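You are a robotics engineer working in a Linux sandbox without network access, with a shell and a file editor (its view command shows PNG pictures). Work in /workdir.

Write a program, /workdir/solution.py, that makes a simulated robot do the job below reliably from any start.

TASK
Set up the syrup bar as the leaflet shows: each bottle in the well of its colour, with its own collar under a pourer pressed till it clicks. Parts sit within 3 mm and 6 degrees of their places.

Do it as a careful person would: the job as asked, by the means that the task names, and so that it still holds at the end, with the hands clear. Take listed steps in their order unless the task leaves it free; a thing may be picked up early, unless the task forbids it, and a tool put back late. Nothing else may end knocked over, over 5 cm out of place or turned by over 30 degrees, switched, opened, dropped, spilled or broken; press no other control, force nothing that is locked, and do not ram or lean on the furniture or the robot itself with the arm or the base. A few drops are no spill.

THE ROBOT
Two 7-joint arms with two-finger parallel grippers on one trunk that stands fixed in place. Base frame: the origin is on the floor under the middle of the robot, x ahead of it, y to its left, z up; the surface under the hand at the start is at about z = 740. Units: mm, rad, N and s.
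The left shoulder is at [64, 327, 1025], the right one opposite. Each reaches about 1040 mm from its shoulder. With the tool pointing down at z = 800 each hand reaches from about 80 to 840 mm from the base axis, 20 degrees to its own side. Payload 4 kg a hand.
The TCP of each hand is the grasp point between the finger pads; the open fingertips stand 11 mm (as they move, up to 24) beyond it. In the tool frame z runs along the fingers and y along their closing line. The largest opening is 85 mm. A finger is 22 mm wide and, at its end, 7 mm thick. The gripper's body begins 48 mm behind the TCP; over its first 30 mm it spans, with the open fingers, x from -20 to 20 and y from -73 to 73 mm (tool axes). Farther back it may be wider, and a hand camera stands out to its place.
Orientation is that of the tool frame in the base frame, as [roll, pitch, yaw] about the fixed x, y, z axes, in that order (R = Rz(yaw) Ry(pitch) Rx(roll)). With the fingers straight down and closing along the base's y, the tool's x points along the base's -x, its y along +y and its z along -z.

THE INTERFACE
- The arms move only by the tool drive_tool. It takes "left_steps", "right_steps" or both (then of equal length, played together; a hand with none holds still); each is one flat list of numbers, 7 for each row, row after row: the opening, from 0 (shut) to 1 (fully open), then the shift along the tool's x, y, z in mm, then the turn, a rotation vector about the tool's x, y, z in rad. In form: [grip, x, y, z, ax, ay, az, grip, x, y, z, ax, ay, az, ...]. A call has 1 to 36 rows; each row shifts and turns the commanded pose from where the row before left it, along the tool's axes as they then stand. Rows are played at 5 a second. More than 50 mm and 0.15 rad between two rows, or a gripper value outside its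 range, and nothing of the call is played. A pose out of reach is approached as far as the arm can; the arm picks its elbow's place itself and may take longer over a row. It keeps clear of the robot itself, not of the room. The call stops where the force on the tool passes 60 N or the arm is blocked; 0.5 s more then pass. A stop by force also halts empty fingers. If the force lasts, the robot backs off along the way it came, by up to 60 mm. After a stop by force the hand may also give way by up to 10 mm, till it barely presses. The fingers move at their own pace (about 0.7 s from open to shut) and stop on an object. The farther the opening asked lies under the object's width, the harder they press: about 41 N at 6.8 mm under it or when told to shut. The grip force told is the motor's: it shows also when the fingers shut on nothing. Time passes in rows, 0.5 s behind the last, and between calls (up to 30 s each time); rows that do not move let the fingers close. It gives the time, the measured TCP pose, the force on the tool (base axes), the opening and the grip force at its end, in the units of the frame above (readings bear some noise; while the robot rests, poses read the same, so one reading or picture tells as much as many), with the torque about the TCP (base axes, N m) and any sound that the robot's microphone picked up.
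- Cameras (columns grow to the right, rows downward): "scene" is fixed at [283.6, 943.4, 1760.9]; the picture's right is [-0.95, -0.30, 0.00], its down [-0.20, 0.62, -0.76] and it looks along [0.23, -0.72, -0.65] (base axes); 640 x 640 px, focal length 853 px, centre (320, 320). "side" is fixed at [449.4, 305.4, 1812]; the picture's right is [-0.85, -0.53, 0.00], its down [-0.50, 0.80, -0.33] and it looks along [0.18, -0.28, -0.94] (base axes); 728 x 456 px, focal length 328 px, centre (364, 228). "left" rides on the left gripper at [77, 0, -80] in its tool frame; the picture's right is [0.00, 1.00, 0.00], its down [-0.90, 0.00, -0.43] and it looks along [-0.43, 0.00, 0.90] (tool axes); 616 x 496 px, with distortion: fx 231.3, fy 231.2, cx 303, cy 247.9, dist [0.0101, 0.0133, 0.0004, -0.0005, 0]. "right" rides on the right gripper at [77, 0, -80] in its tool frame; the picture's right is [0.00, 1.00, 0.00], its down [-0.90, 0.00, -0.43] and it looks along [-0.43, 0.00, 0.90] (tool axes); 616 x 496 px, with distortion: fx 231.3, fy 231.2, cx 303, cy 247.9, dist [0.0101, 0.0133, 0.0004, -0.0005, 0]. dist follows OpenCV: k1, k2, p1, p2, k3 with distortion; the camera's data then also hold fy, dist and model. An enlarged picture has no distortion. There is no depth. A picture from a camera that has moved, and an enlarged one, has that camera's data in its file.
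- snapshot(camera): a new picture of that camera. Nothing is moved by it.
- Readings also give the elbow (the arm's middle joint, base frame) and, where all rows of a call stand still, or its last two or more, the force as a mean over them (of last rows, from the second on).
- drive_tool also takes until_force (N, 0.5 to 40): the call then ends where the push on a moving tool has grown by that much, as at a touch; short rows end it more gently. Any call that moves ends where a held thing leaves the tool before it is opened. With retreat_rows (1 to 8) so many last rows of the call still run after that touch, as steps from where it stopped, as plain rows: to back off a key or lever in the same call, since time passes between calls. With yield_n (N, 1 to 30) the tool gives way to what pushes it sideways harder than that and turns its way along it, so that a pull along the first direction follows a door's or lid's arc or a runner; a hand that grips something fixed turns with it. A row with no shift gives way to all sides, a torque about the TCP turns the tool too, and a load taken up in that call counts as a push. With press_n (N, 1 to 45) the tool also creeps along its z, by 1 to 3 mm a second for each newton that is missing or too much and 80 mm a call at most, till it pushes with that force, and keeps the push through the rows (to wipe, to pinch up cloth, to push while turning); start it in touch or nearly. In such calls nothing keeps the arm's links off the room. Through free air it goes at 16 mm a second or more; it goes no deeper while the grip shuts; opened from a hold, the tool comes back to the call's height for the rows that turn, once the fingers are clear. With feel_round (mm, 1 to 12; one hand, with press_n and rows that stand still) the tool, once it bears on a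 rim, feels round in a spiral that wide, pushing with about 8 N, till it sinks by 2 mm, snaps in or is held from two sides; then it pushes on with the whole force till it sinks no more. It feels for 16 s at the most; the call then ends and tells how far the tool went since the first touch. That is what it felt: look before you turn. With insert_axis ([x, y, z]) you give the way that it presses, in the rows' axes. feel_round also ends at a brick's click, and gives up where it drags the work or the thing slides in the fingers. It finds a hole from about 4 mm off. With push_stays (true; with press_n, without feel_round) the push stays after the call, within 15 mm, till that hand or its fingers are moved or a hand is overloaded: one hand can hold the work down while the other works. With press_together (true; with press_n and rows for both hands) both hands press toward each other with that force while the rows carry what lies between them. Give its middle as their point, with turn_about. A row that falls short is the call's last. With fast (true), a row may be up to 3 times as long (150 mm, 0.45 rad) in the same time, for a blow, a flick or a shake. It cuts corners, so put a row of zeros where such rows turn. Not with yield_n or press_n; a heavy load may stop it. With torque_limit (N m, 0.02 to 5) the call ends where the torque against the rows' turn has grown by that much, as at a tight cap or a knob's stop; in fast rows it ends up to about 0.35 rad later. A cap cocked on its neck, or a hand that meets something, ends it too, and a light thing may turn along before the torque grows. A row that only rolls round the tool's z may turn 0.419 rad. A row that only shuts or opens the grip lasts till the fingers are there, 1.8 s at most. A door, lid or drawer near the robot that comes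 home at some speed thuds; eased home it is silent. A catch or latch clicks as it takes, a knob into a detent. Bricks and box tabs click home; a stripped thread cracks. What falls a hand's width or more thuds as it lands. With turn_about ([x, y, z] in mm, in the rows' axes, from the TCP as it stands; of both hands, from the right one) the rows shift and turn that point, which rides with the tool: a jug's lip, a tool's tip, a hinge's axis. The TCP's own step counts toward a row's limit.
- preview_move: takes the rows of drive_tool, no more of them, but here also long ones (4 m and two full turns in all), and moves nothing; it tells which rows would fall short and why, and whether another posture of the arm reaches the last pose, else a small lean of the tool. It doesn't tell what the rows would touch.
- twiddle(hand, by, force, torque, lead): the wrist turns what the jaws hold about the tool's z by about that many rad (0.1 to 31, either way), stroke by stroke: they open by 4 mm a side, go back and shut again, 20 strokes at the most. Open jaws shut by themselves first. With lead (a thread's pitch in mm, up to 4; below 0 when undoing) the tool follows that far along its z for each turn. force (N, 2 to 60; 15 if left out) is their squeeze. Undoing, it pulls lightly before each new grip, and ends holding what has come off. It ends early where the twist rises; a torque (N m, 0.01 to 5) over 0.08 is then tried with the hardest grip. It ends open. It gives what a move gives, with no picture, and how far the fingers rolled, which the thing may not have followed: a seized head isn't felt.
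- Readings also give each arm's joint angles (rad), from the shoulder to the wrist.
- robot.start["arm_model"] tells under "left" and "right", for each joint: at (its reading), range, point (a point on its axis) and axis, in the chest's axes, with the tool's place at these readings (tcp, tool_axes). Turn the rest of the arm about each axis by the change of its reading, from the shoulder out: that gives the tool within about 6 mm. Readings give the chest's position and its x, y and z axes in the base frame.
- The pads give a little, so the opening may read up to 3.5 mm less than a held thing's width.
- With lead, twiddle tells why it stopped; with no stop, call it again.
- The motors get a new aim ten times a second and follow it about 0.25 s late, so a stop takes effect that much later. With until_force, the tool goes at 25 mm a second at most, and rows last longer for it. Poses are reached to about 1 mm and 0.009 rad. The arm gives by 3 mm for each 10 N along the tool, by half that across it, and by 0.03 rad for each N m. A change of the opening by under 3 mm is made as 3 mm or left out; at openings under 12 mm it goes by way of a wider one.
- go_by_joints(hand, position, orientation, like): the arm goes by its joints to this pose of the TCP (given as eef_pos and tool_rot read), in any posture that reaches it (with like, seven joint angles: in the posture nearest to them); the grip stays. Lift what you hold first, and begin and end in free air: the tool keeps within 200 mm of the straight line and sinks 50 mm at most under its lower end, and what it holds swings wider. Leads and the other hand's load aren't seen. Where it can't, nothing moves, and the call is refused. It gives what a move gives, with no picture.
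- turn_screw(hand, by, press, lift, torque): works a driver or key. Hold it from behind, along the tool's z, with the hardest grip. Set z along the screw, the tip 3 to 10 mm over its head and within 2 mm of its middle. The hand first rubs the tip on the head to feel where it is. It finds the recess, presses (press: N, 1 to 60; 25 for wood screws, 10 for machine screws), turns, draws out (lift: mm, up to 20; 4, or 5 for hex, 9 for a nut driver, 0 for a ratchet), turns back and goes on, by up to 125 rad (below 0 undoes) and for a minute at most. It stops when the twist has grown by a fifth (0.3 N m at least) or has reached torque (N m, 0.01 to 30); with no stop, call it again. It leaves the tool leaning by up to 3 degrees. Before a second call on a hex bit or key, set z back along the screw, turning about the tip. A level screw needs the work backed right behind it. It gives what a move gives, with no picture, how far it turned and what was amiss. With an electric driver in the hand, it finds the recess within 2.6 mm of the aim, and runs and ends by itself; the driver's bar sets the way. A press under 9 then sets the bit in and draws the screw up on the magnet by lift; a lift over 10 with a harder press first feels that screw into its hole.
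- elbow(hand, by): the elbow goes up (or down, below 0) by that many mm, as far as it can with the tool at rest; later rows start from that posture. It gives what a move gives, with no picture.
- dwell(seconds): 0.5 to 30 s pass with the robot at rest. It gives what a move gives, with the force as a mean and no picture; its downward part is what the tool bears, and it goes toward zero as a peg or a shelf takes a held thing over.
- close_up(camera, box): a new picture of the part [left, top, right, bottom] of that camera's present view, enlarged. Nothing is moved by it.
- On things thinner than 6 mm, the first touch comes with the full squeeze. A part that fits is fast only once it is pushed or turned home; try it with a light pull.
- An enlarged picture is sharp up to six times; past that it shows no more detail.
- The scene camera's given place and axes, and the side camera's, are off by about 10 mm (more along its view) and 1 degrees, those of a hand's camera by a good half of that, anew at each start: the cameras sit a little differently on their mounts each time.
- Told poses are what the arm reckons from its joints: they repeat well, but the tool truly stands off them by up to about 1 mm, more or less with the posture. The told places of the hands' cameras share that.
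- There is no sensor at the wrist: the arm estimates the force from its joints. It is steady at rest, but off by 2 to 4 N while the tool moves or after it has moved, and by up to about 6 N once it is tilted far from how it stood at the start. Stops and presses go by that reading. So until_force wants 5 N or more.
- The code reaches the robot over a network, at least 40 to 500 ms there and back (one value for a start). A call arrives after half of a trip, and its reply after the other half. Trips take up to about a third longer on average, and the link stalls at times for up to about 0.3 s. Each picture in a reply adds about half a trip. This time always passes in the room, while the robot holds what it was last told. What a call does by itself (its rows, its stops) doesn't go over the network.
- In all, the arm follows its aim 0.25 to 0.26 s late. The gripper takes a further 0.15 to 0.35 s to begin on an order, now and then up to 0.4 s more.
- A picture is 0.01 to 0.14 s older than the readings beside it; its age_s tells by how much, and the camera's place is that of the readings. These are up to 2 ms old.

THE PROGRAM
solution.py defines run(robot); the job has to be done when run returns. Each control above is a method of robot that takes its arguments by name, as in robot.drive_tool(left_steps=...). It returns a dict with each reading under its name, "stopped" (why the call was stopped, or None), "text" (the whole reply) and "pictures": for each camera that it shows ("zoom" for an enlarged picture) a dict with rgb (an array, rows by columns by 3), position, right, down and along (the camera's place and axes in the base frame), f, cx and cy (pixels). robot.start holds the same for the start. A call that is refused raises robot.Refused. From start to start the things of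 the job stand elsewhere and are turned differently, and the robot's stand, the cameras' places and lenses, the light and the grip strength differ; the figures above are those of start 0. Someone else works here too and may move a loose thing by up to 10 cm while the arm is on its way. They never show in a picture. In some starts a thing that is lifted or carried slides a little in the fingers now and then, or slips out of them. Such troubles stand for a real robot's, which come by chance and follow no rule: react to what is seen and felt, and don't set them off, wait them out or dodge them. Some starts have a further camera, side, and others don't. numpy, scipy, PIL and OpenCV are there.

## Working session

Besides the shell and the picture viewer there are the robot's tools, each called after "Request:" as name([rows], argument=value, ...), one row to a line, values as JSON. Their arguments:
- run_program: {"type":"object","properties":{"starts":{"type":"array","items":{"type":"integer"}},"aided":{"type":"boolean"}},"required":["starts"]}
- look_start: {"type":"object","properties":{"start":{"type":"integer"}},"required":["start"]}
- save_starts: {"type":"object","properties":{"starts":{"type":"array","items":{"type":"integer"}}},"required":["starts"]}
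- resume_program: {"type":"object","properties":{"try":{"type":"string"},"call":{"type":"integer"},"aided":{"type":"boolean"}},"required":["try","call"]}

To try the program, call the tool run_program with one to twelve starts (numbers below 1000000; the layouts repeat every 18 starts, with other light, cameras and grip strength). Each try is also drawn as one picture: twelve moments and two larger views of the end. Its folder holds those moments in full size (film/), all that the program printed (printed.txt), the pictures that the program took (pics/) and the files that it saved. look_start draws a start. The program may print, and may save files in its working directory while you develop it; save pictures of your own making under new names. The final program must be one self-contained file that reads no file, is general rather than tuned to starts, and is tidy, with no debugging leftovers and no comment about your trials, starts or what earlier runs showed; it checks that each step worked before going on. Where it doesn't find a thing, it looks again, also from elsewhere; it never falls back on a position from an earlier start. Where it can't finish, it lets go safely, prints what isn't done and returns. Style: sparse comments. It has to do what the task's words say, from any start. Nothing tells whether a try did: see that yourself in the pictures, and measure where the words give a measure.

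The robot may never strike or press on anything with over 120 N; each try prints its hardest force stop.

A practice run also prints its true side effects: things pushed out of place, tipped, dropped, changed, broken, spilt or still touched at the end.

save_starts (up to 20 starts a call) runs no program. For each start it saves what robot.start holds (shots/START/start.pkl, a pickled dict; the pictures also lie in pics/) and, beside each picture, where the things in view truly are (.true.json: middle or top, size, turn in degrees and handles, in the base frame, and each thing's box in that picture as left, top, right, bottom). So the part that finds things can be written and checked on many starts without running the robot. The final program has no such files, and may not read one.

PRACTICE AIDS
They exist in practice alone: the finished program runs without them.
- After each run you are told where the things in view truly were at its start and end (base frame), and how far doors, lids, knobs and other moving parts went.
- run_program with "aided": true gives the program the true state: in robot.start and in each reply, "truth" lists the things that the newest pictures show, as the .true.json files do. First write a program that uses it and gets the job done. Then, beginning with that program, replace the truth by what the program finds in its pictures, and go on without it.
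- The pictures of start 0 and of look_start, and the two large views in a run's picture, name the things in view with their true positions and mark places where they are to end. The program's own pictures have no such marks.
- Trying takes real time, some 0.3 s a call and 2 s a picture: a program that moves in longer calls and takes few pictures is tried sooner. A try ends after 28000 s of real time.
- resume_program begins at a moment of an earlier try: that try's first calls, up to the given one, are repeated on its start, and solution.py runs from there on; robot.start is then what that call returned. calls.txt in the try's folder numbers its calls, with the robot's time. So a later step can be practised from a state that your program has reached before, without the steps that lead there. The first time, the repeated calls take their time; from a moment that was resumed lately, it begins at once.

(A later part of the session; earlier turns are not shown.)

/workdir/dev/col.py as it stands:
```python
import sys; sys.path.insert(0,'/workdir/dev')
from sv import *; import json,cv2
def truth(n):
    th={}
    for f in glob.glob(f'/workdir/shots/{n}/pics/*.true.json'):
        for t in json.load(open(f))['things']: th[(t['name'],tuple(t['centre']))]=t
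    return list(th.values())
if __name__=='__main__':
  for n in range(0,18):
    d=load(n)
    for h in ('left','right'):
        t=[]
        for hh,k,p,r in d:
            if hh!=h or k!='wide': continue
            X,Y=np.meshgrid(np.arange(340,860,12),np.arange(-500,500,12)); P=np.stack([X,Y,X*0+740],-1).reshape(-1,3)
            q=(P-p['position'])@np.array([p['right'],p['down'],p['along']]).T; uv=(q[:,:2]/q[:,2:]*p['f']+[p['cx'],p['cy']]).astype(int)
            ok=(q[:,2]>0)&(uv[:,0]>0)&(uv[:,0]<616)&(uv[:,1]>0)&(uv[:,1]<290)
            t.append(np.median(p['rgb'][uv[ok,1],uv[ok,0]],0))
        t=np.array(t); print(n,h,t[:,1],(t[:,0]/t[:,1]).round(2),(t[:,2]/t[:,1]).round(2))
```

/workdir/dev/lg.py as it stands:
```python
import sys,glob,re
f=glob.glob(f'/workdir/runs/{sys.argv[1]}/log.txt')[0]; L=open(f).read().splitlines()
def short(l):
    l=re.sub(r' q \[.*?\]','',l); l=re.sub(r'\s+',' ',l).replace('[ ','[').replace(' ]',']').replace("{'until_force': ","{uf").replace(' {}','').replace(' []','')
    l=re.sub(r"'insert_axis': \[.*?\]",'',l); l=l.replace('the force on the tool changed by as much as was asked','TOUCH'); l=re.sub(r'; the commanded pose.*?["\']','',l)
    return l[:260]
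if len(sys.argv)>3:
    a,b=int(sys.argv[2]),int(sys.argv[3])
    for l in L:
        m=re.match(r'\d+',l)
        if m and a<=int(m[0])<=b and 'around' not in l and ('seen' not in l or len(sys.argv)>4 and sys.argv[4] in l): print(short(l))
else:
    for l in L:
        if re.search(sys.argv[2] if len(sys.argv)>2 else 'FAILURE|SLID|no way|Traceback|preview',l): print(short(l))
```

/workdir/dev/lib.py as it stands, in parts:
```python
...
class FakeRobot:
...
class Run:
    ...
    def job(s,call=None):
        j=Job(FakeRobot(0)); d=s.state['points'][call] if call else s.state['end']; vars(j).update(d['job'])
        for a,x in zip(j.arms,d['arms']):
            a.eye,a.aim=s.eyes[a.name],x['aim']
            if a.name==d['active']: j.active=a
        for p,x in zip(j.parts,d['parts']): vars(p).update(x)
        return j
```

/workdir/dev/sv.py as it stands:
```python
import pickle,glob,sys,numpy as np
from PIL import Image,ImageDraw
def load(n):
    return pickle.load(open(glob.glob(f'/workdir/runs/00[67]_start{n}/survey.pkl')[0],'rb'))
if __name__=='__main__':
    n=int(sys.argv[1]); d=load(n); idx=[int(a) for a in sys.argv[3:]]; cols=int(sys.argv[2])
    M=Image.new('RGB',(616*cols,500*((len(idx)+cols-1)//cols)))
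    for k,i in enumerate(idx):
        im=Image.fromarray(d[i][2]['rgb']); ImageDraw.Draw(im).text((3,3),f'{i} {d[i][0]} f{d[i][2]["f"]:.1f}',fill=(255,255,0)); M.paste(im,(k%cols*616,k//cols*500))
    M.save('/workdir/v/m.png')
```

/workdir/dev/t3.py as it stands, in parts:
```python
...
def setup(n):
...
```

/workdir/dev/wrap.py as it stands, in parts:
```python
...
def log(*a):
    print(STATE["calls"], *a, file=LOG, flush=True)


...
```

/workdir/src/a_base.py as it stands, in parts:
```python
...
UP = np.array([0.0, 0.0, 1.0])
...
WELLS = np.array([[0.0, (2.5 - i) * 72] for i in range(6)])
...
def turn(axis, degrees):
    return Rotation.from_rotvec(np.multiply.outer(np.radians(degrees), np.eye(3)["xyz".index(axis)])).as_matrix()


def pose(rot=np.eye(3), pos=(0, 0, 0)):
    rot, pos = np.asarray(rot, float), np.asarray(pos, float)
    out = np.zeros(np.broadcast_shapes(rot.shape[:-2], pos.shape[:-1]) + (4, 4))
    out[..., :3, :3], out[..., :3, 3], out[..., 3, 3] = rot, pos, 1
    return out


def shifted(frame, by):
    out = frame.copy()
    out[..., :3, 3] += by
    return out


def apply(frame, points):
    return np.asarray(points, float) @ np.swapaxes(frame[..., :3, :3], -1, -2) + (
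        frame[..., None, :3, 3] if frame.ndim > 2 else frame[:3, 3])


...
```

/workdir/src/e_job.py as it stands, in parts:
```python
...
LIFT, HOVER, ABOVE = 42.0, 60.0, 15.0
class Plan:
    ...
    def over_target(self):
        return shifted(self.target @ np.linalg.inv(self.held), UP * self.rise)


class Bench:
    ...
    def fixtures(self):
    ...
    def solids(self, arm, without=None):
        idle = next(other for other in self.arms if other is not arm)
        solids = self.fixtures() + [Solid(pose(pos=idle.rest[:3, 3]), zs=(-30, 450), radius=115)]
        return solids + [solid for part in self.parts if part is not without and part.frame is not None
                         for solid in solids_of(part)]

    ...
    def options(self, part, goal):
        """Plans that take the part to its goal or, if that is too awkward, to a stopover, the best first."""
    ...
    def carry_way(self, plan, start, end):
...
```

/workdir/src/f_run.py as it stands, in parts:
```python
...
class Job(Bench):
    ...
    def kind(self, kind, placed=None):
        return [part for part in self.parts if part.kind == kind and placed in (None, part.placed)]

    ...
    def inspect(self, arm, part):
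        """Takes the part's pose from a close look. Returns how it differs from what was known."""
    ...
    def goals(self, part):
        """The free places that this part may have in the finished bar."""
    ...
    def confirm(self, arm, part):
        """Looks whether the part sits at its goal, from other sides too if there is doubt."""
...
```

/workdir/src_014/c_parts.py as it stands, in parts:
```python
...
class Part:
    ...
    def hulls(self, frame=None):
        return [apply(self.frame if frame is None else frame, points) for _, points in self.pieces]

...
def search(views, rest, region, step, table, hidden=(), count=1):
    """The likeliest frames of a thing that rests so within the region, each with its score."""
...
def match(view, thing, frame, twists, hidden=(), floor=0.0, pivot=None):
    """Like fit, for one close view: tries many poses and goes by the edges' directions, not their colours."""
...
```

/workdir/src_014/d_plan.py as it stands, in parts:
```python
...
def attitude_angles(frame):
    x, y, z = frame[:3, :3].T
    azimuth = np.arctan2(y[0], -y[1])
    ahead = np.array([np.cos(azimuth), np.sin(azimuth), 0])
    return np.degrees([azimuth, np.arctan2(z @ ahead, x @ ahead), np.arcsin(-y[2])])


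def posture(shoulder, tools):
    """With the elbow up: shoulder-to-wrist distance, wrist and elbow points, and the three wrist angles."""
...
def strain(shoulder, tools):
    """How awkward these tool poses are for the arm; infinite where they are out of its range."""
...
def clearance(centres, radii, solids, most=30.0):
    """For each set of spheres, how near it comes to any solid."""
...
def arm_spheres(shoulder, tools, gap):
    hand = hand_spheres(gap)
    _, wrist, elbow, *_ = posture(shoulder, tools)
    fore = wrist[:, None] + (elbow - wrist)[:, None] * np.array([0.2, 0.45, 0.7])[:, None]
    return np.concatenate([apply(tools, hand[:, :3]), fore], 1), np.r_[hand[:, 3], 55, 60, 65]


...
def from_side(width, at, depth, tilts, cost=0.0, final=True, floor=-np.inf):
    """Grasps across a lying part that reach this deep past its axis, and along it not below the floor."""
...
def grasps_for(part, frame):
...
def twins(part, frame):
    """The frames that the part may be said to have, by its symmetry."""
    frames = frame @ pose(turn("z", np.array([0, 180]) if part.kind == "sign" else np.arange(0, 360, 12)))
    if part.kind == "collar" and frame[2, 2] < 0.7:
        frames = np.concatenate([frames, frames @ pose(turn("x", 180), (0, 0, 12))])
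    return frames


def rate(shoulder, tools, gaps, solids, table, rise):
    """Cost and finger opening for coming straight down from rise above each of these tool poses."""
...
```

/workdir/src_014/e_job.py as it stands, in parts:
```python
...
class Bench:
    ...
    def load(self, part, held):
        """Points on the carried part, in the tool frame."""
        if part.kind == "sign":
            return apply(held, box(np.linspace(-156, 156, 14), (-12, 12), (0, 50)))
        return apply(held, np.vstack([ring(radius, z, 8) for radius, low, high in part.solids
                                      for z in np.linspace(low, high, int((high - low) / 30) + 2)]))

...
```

View /workdir/v/m.png

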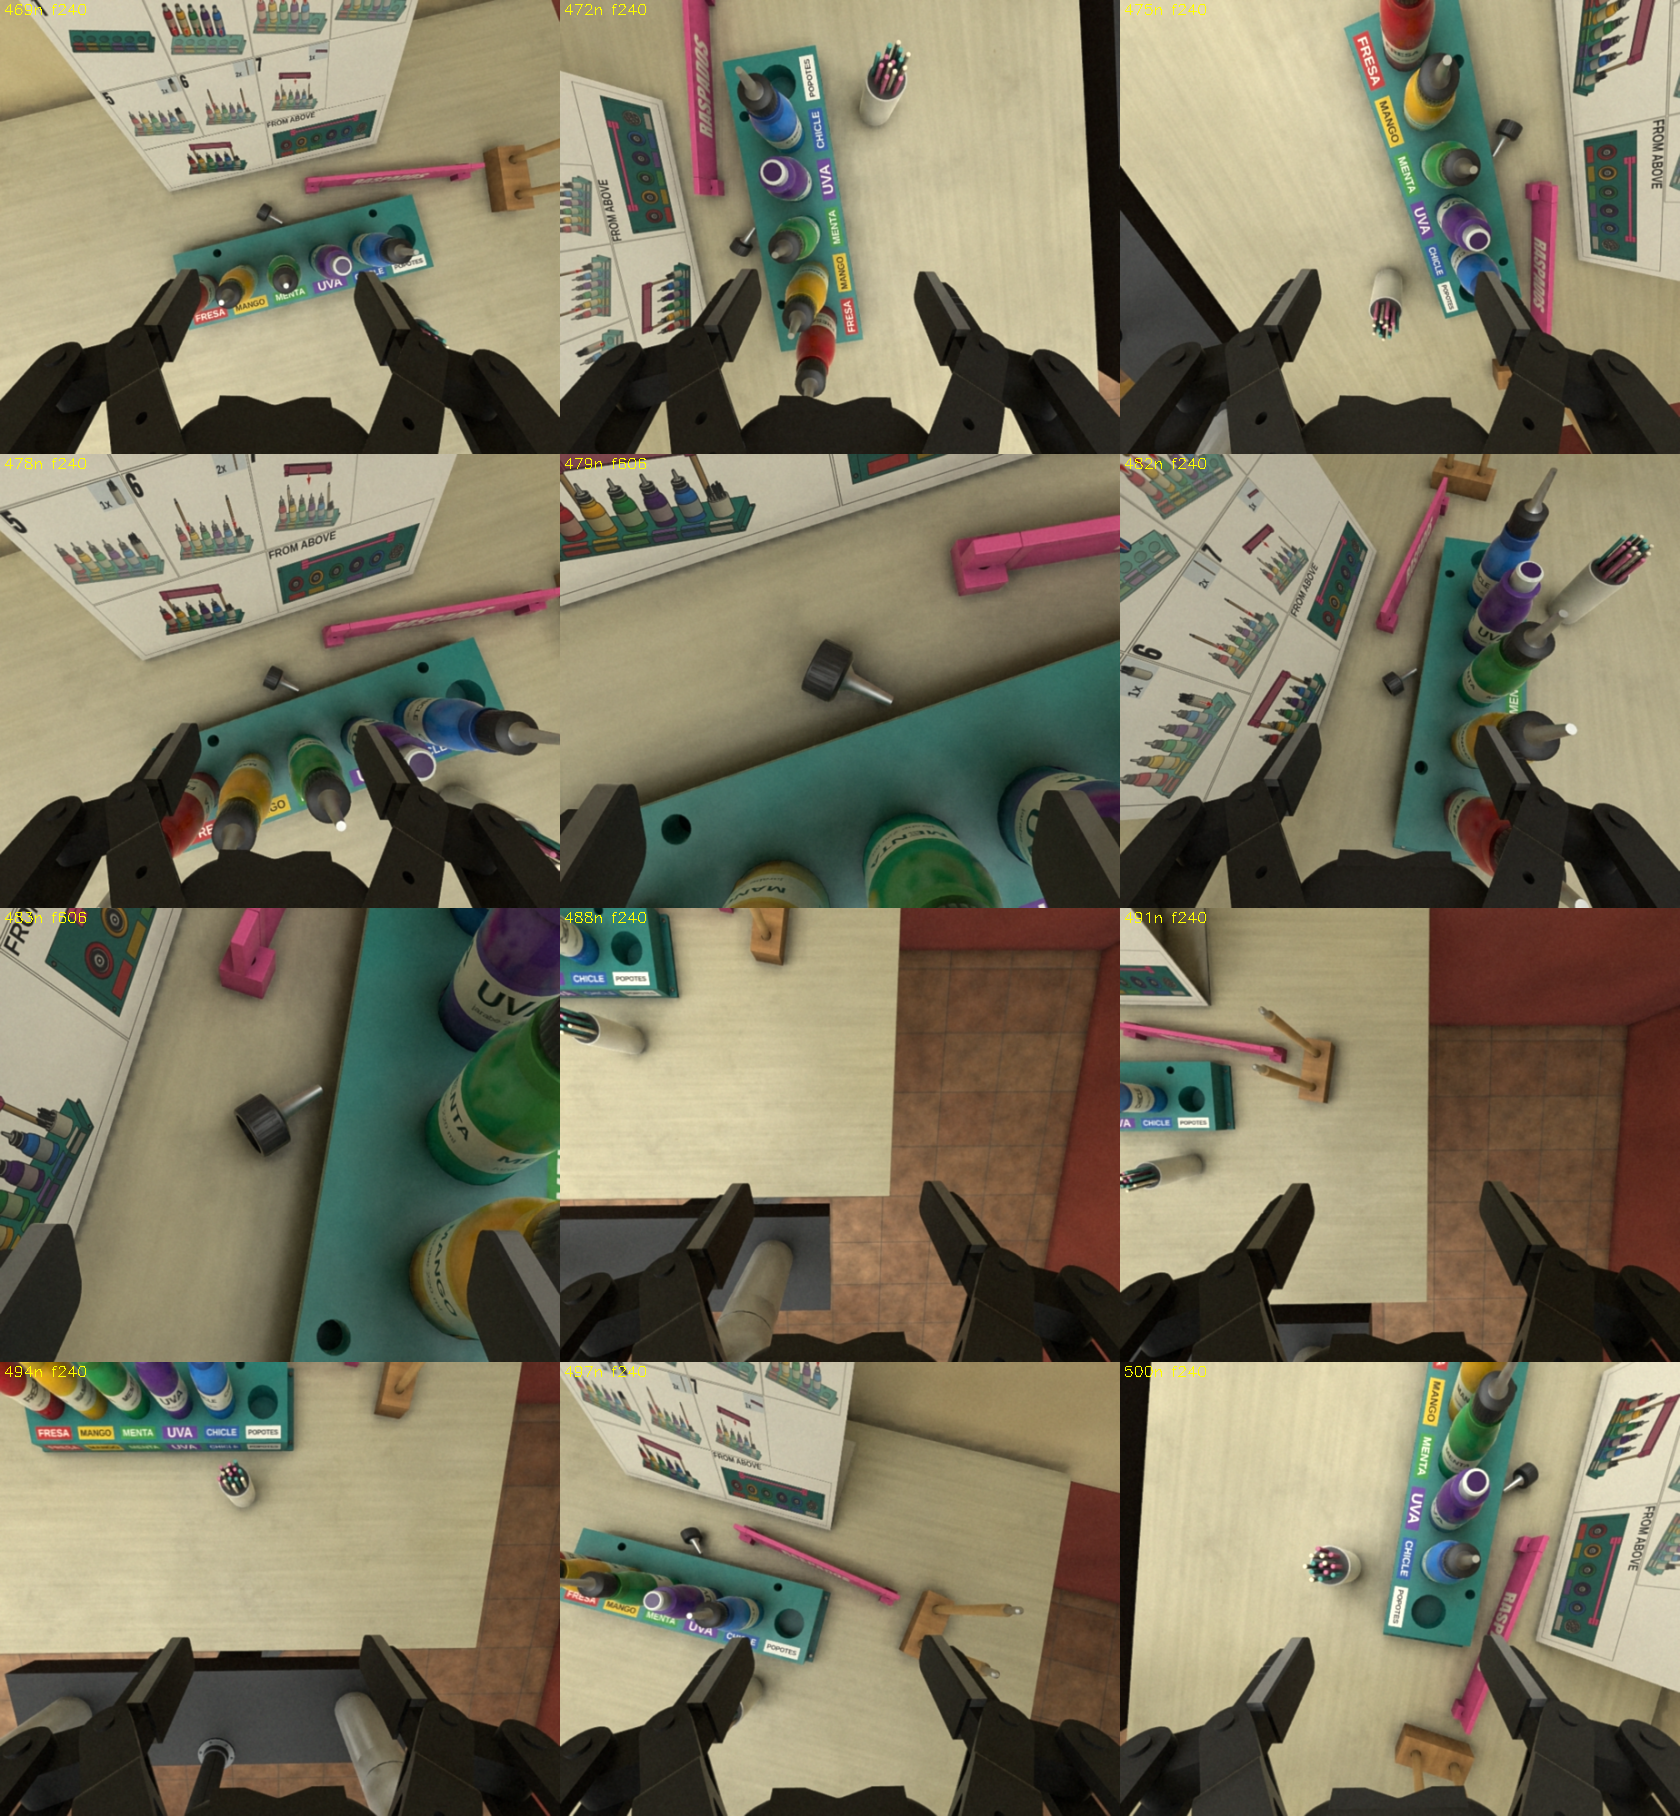

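```bash
cd /workdir/dev; cat > t10.py <<'EOF'
from lib import *
r=Run('015_start1'); j=r.job(503); p=j.kind('pourer',False)[0]; goal=j.goals(p)[0]
print(j.leaflet[:3,3],p.frame[:3,3],p.frame[:3,2])
op=j.options(p,goal); print(len(op))
for pl in op[:10]: print(round(pl.cost,2),pl.final,pl.arm.name,pl.grasp.width,pl.pick[:3,3],attitude_angles(pl.pick).round(),j.carry_way(pl,shifted(pl.pick,UP*LIFT),pl.over_target()) is not None)
for arm in j.arms:
  for g in grasps_for(p,p.frame):
    tools=twins(p,p.frame)@g.frame; st=strain(arm.shoulder,tools); ok=np.isfinite(st)&(tools[:,2,2]<-.15)
    if not ok.any(): continue
    for k in np.flatnonzero(ok):
        c,rad=arm_spheres(arm.shoulder,tools[k:k+1],g.width+9); room=clearance(c,rad,j.solids(arm,p))[0]; low=(c[0,:,2]-rad-j.table).min(); up=strain(arm.shoulder,shifted(tools[k],UP*LIFT))
        if room>-3 and low>-1: print(arm.name,g.width,attitude_angles(g.frame).round()[1],attitude_angles(tools[k]).round(),'strain',st[k].round(1),up.round(1),'room',room.round(1),'low',low.round(1),np.round(posture(arm.shoulder,tools[k])[0]))
EOF
python3 t10.py
```

```text
[876.    54.   740.56] [795.47 101.62 756.56] [-0.71 -0.7   0.  ]
0
left 31.5 -65.0 [44. 25.  0.] strain 0.8 0.9 room -2.4 low 9.1 711.0
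left 31.5 -90.0 [ 44.   0. -12.] strain 0.6 0.7 room -0.5 low 3.1 707.0
right 31.5 -65.0 [44. 25.  0.] strain 0.5 0.6 room -2.4 low 9.1 708.0
right 7.5 -55.0 [44. 35. 36.] strain 0.6 0.5 room 0.5 low -0.1 708.0
```

```bash
cd /workdir/dev; cat > t11.py <<'EOF'
from lib import *
rows=[]
for n in range(18):
    R,L,f=pickle.load(open(f'found{n}.pkl','rb'))
    print(n,'rack y',R[1,3].round(),'leaflet',L[:2,3].round(),np.degrees(np.arctan2(L[1,0],L[0,0])).round(),' far:',[(k[:3],*(apply(F,[0,0,24 if k=='pourer' else 0])[:2]-(0,R[1,3])).round().astype(int).tolist(),*([int(np.degrees(np.arctan2(F[1,2],F[0,2])))] if k=='pourer' else [])) for k,c,F in f if F[0,3]>745 and k in('pourer','collar','sign','cup')])
print(FakeRobot(0).start['arm_model']['left'])
EOF
python3 t11.py | cut -c1-1500
```

```text
0 rack y -50.0 leaflet [896. -34.] -3.0  far: [('pou', 796, -38, -112), ('pou', 828, -110, 174), ('pou', 797, 141, -9)]
1 rack y 50.0 leaflet [876.  54.] -3.0  far: [('sig', 795, -198), ('col', 824, 115), ('pou', 778, 34, -135)]
2 rack y -50.0 leaflet [888. -14.] 0.0  far: [('sig', 782, -286), ('col', 828, 170), ('col', 802, -18)]
3 rack y -150.0 leaflet [ 812. -210.] 9.0  far: [('cup', 857, -316), ('col', 795, 258)]
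4 rack y -50.0 leaflet [876. -54.] -3.0  far: [('cup', 813, -129), ('pou', 809, 6, 56)]
5 rack y 50.0 leaflet [864. 162.] 0.0  far: [('sig', 750, -306), ('col', 867, -211), ('col', 787, -166), ('pou', 776, 187, -177), ('pou', 809, -3, -97), ('pou', 810, 118, 175)]
6 rack y -50.0 leaflet [892. -14.] 0.0  far: [('col', 841, 103), ('col', 821, 43), ('col', 814, -129)]
7 rack y -50.0 leaflet [868.   6.] 0.0  far: [('cup', 820, -208), ('col', 788, 393), ('col', 764, 305), ('pou', 809, -71, 178), ('pou', 801, 214, -47)]
8 rack y -101.0 leaflet [ 884. -114.] 0.0  far: [('cup', 798, -175), ('col', 829, 54), ('col', 802, 328)]
9 rack y -100.0 leaflet [ 892. -162.] 0.0  far: [('col', 822, -49), ('pou', 795, 62, -37)]
10 rack y -100.0 leaflet [ 900. -202.] 0.0  far: [('cup', 778, -123), ('col', 799, -25), ('col', 876, 367), ('col', 776, 361)]
11 rack y 0.0 leaflet [848. -58.] 0.0  far: [('col', 790, -228), ('pou', 890, 219, 177), ('pou', 763, -21, 169)]
12 rack y -50.0 leaflet [888. -34.] -3.0  far: [('sig', 816, -142), ('col', 801, 176)]
13 rack y -51.0 leaflet [ 888. -110.] 3.0  far: [('sig', 797, -260), ('col', 830, 281)]
14 rack y -50.0 leaflet [856. -42.] 6.0  far: [('sig', 774, -277), ('cup', 784, 12)]
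15 rack y -50.0 leaflet [880.  38.] -3.0  far: [('cup', 831, -189), ('col', 821, 123)]
16 rack y -50.0 leaflet [ 880. -138.] 6.0  far: [('col', 829, -28)]
17 rack y -0.0 leaflet [880. -90.] 0.0  far: [('sig', 814, -118), ('col', 943, 254)]
{'at': [2.23926, -0.37437, 1.55648, 1.62543, 0.37629, 1.52297, 2.44014], 'range': [[-3.05433, 3.05433], [-2.19911, 2.19911], [-3.05433, 3.05433], [0.03491, 2.53073], [-3.05433, 3.05433], [-2.04204, 2.04204], [-3.05433, 3.05433]], 'point': [[60.0, 330.0, -128.4], [64.2, 326.7, 0.0], [116.9, 383.1, 195.8], [160.8, 438.9, 393.9], [316.1, 299.9, 386.8], [396.9, 231.5, 382.0], [397.2, 231.3, 214.5]], 'axis': [[0.0, 0.0, -1.0], [0.7848, -0.6197, 0.0], [0.2267, 0.287, 0.9307], [0.5879, 0.7216, -0.3657], [0.763, -0.6448, -0.0455], [0.6455, 0.7638, 0.0015], [0.0027, -0.0003, -1.0]], 'slides': [False, False, False, False, False, False, False], 'tcp': [397.6, 231.3, 72.5], 'tool_axes': [[-1.0, 0.0003, -0.0027], [0.0003, 1.0, -0.0003], [0.0027, -0.0003, -1.0]]}
```

```bash
cd /workdir/dev; cat > t12.py <<'EOF'
from lib import *
from t3 import setup
rng=np.random.default_rng(1); b=setup(1); import __main__
for p in b.parts: p.frame=None
P=b.kind=None
pr=[p for p in b.parts if p.kind=='pourer'][0]
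def fill(on):
    for k in range(5):
        b.parts[k].frame=b.rack@pose(pos=(*WELLS[k],6)) if on else None
        if k: b.parts[10+k].frame=b.rack@pose(pos=(*WELLS[k],143)) if on else None
def best(part,fine):
    out=np.inf
    sides=range(35,141,5) if fine else (35,45,55,65,78,90,105,120,135)
    gs=from_side(31.5,9,14,sides,floor=.5)+from_side(31.5,9,9,[s for s in sides if s>60],.6,floor=.5)+from_side(7.5,35,12,sides,.8,False)+from_side(7.5,35,7,[s for s in sides if 75<s<110],1,False)
    tw=part.frame@pose(turn('z',np.arange(0,360,3 if fine else 12)))
    for arm in b.arms:
        for w in (31.5,7.5):
            tools=(tw[None]@np.array([g.frame for g in gs if g.width==w])[:,None]).reshape(-1,4,4)
            out=min(out,rate(arm.shoulder,tools,(w+18,w+9),b.solids(arm,part),b.table,LIFT)[0].min())
    return out
res=[]; t0=time.time()
while len(res)<120:
    x,y,a=rng.uniform(765,850),rng.uniform(-200,300),rng.uniform(0,360)
    pr.frame=pose(turn('z',a),(x,y,b.table))@pr.rests[0].frame@pose(pos=(0,0,-20))
    if clearance(np.vstack(pr.hulls())[None],0.,b.fixtures())[0]<6: continue
    fill(True); A=best(pr,False); B=best(pr,True) if not np.isfinite(A) else A
    fill(False); C=best(pr,False) if not np.isfinite(A) else A; D=best(pr,True) if not np.isfinite(C) else C
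    res.append((x,y,a,A,B,C,D))
res=np.array(res); print(np.isinf(res[:,3:]).mean(0),time.time()-t0); print(res[np.isinf(res[:,4])].round(1))
EOF
python3 t12.py
```

```text
[0.06 0.05 0.05 0.05] 8.622685670852661
[[782.3 -68.8 270.1   inf   inf   inf   inf]
 [777.6 209.8 246.    inf   inf   inf   inf]
 [779.  -12.4 114.    inf   inf   inf   inf]
 [774.3 -98.4 102.2   inf   inf   inf   inf]
 [781.   -3.8  83.5   inf   inf   inf   inf]
 [776.2  -6.6 122.1   inf   inf   inf   inf]]
```

```bash
cd /workdir/dev; cat > st.py <<'EOF'
import sys,glob,re,collections
D=collections.defaultdict(lambda:collections.defaultdict(list))
for f in sorted(sum([glob.glob(f'/workdir/runs/{a}*/log.txt') for a in sys.argv[1:]],[])):
    kind=None
    for l in open(f):
        if m:=re.match(r'\d+ plan (?:\w+ )??(bottle|collar|pourer|cup|post|sign) ',l): kind=m[1]
        elif m:=re.search(r'remaining (\S+) (\S+)',l): D[kind]['rem'].append(f'{float(m[1]):.0f}'+(f'>{float(m[2]):.0f}' if m[1]!=m[2] else ''))
        elif m:=re.match(r'\d+ confirm.* (\S+)$',l): D[kind]['conf'].append(m[1][1:] if m[1][0]=='0' else m[1])
        elif m:=re.match(r'\d+ inspect.* (\S+) colour (\S+)',l): D[kind]['insp'].append((m[1][1:] if m[1][0]=='0' else m[1])+(f'/{m[2]}' if not float(m[2])>.6 else ''))
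        elif m:=re.search(r"'press_n': (\d+).*heard: snap",l): D[kind]['snap'].append(m[1])
for k,d in D.items():
    for w,v in d.items(): print(k,w,' '.join(sorted(v)[:14] if w in('conf','insp') else v).replace('-0','0'),f'(n={len(v)})')
EOF
python3 st.py 015
```

```text
bottle insp .85 .85 .86 .87 .87 .87 .88 .88 .88 .88 .88 .89 .89 .89 (n=22)
bottle rem 0 0 0 0 2 0 0 0 0 0 1 0 0 0 0 0 0 0 0 4>4 (n=20)
bottle conf .85 .87 .87 .88 .88 .88 .88 .88 .9 .9 .9 .9 .9 .9 (n=20)
collar insp .9 .9 .9 .91 .91 .91 .91 .91 .91 .91 .91 .91 .91 .92 (n=21)
collar rem 24>-4 0 -1 0 0 -1 0 0 0 0 -1 0 0 0 -1 -1 0 -1 0 0 (n=20)
collar conf .92 .93 .94 .94 .94 .95 .95 .95 .95 .95 .95 .95 .95 .95 (n=20)
pourer insp .04/0.0 .56 .8 .81 .81 .84 .85 .86 .86 .86 .86 .86 .86 .86 (n=27)
pourer rem 9>-1 9>-1 9>0 9>-1 -1 8>8 8>8 7>7 8>-4 0 10>-1 0 2 11>1 0 0 9>0 0 0 0 10>0 10>0 (n=22)
pourer conf .72 .81 .82 .83 .83 .84 .84 .85 .85 .86 .87 .88 .89 .89 (n=19)
pourer snap 38 20 20 38 38 30 38 30 30 30 30 30 30 30 38 20 38 38 30 (n=19)
cup insp .91 .95 .95 (n=3)
cup rem 0 0 0 (n=3)
cup conf .96 .97 .97 (n=3)
post insp .92/0.46 .93 .93/0.34 .93/0.45 .94 .94 (n=6)
post rem 0 0 0 0 0 0 (n=6)
post conf .95 .97 .97 .97 .97 .98 (n=6)
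sign insp .86 .88 .88 .92 .92 .92 (n=6)
sign rem 0 -1 -3 (n=3)
sign conf .81 .84 .9 (n=3)
```

```bash
cd /workdir/dev; python3 lg.py 015_start2 "seen green b|seen blue b|plan (green|blue) b" ; python3 lg.py 015_start3 "pourer" | cut -c1-220
```

```text
46 seen green bottle [(0.66, 659.8, 405.2, 1), (0.23, 705.1, 306.5, 0), (0.22, 708.8, 483.6, 0)]
46 seen blue bottle [(0.63, 547.3, 291.2, 1), (0.24, 543.3, 269.7, 0), (0.22, 641.9, -151.9, 1)]
91 plan green bottle left 0.19 direct pick [657.8 405.2 888.8] [0. 10. -0.] 42.0 place [677.9 -13.5 894.8] [-24. 10. -0.] 36.0
152 seen green bottle [(0.78, 659.7, 404.5, 1), (0.19, 712.0, 307.4, 0), (0.17, 670.9, 418.5, 0)]
152 seen blue bottle [(0.63, 547.8, 291.4, 1), (0.22, 644.2, -65.2, 0), (0.14, 549.8, 261.1, 1)]
152 plan blue bottle right 0.61 direct pick [543.6 286.7 889.7] [48. 28. -0.] 42.0 place [675.6 -163. 895.7] [48. 28. -0.] 36.0
209 seen green bottle [(0.77, 658.9, 405.4, 1), (0.22, 712.8, 484.6, 0), (0.2, 709.4, 314.4, 0)]
209 seen blue bottle [(0.74, 547.4, 291.1, 1), (0.23, 643.4, -165.2, 1), (0.21, 586.8, 380.4, 0)]
230 plan green bottle left 0.19 direct pick [656.9 405.4 888.8] [0. 10. -0.] 42.0 place [677.9 -13.5 894.8] [-24. 10. -0.] 36.0
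251 plan blue bottle left 0.77 direct pick [543.2 295.8 889.7] [-48. 28. -0.] 42.0 place [674.7 -154.5 895.7] [-36. 28. -0.] 36.0
42 seen pourer [(0.82, 618.6, -399.2, 0), (0.79, 501.8, 76.6, 0), (0.75, 603.0, -279.7, 0), (0.74, 394.8, -348.3, 0), (0.69, 598.3, -76.9, 0), (0.59, 598.2, -288.2, 1), (0.57, 609.6, -399.5, 1)]
46 around pourer 0.92 False
67 around pourer 1.0 False
67 around pourer 0.95 False
155 around pourer 0.86 False
155 around pourer 1.0 False
155 around pourer 0.92 False
155 around pourer 1.0 False
199 around pourer 0.98 False
220 around pourer 0.8 False
220 around pourer 0.94 False
220 around pourer 0.73 False
241 around pourer 0.61 False
241 around pourer 0.81 False
241 around pourer 0.95 False
258 plan pourer right 0.97 direct pick [419.3 -347.2 765.9] [3. -45. -0.] 49.5 place [670. 32. 907.4] [-12. 45. -0.] 43.5
262 around pourer nan False
262 around pourer nan False
262 around pourer 0.88 False
264 inspect pourer [-0.6 -0. 0.] 0.5 0.86 colour 0.92 [-0.1 -0.] at [394.2 -348.4 755.9]
282 confirm pourer [1.5 -0.2 0.6] 0.0 0.72
292 plan pourer right 1.37 direct pick [477.3 75.2 765.9] [-177. -45. -0.] 49.5 place [676.7 -51.6 907.4] [72. 45. -0.] 43.5
296 around pourer 0.98 False
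296 around pourer 0.85 False
298 inspect pourer [-1.2 1. 0.] 0.6 0.85 colour 0.89 [-0.1 -0.] at [500.5 77.6 755.9]
315 confirm pourer [-0.4 0. 0.2] 0.0 0.85
333 plan pourer right 3.51 relay pick [580.3 -386.1 771.1] [177. -12. 36.] 25.5 place [479. -163.9 774.2] [0. -12. 12.] 19.5
337 around pourer 1.0 False
337 around pourer 0.68 False
339 inspect pourer [-0.2 -0. 0.] 0.7 0.84 colour 0.97 [0.1 0.] at [618.4 -399.3 755.9]
346 FAILURE the pourer slipped out
394 seen pourer [(0.72, 542.6, -425.3, 0), (0.71, 603.3, -280.2, 0), (0.7, 599.1, -94.8, 0), (0.56, 598.5, -87.9, 1), (0.49, 598.5, -288.8, 1)]
394 plan pourer left 3.56 relay pick [573.1 -307.2 771.1] [-122. -12. 36.] 25.5 place [479. -152.4 773.] [-0. -12. -24.] 19.5
398 around pourer 0.87 False
398 around pourer 0.7 True
398 around pourer nan False
400 inspect pourer [-0.1 0.1 0.] 1.9 0.8 colour 0.68 [0.5 0.2] at [603.2 -280.2 755.9]
413 plan pourer right 1.46 direct pick [462.7 -160. 767.] [-0. -35. -0.] 49.5 place [676.3 -175.5 905.6] [-72. 55. -0.] 43.5
419 around pourer 0.88 False
419 around pourer nan False
421 inspect pourer [-0.5 1.4 0.] 1.3 0.86 colour 0.88 [-0.2 0.1] at [439.5 -158.6 755.9]
437 confirm pourer [0.2 -0.3 0.4] 0.0 0.83
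447 plan pourer right 4.37 relay pick [585. -56.9 771.1] [95. -12. -36.] 16.5 place [479. -163.9 774.2] [0. -12. 12.] 19.5
451 around pourer 0.95 False
453 inspect pourer [-0.2 1.4 0.] 0.9 0.56 colour 0.87 [0. 0.2] at [598.9 -93.5 755.9]
453 FAILURE the pourer is not where it was
498 seen pourer [(0.75, 542.2, -425.5, 0), (0.7, 597.7, -76.2, 0), (0.55, 534.1, -424.5, 1), (0.52, 599.3, -88.2, 1)]
498 plan pourer right 4.94 relay pick [507.3 -405. 771.1] [165. -12. 36.] 25.5 place [479. -163.9 774.2] [0. -12. 12.] 19.5
504 around pourer 0.92 True
506 inspect pourer [0.4 0.6 0.] 0.8 0.81 colour 0.82 [0.1 0.1] at [542.6 -424.9 755.9]
520 plan pourer right 1.21 direct pick [462.7 -160. 767.] [0. -35. -0.] 49.5 place [680.9 -269.2 905.6] [96. 55. -0.] 43.5
524 around pourer 0.9 False
524 around pourer nan False
526 inspect pourer [-1. -5.3 0.] 1.2 0.86 colour 0.87 [-0. 0.2] at [439. -165.3 755.9]
526 plan pourer right 1.2 direct pick [461.7 -164.8 767.] [1. -35. -0.] 49.5 place [680.9 -269.2 905.6] [96. 55. -0.] 43.5
530 around pourer 0.9 False
530 around pourer nan False
532 inspect pourer [0.3 0.2 0.] 0.3 0.87 colour 0.88 [-0. -0.1] at [439.3 -165. 755.9]
547 confirm pourer [0.4 0.5 0.3] 0.0 0.81
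557 plan pourer left 4.72 relay pick [586.1 -115.9 768.4] [-87. -12. 48.] 16.5 place [479. -152.4 773.] [-0. -12. -24.] 19.5
563 around pourer 0.74 False
565 inspect pourer [-0.2 0.6 0.] 1.7 0.81 colour 0.82 [0.1 0.4] at [597.5 -75.5 755.9]
578 plan pourer right 1.86 direct pick [462.7 -160. 767.] [-0. -35. -0.] 49.5 place [669.6 -109.6 905.6] [-24. 55. -0.] 43.5
584 around pourer 0.12 False
584 FAILURE the pourer is not where it was
629 seen pourer [(0.74, 440.1, -144.8, 0), (0.59, 450.2, -145.1, 1), (0.0, 888.0, -46.0, 1)]
629 plan pourer right 1.86 direct pick [462.8 -145.1 767.] [-1. -35. -0.] 49.5 place [669.6 -109.6 905.6] [-24. 55. -0.] 43.5
635 around pourer 0.9 False
637 inspect pourer [-0.5 0.2 0.] 0.5 0.88 colour 0.9 [0. -0.] at [439.6 -144.6 755.9]
653 confirm pourer [-0. 0.9 0.3] 0.0 0.82
```

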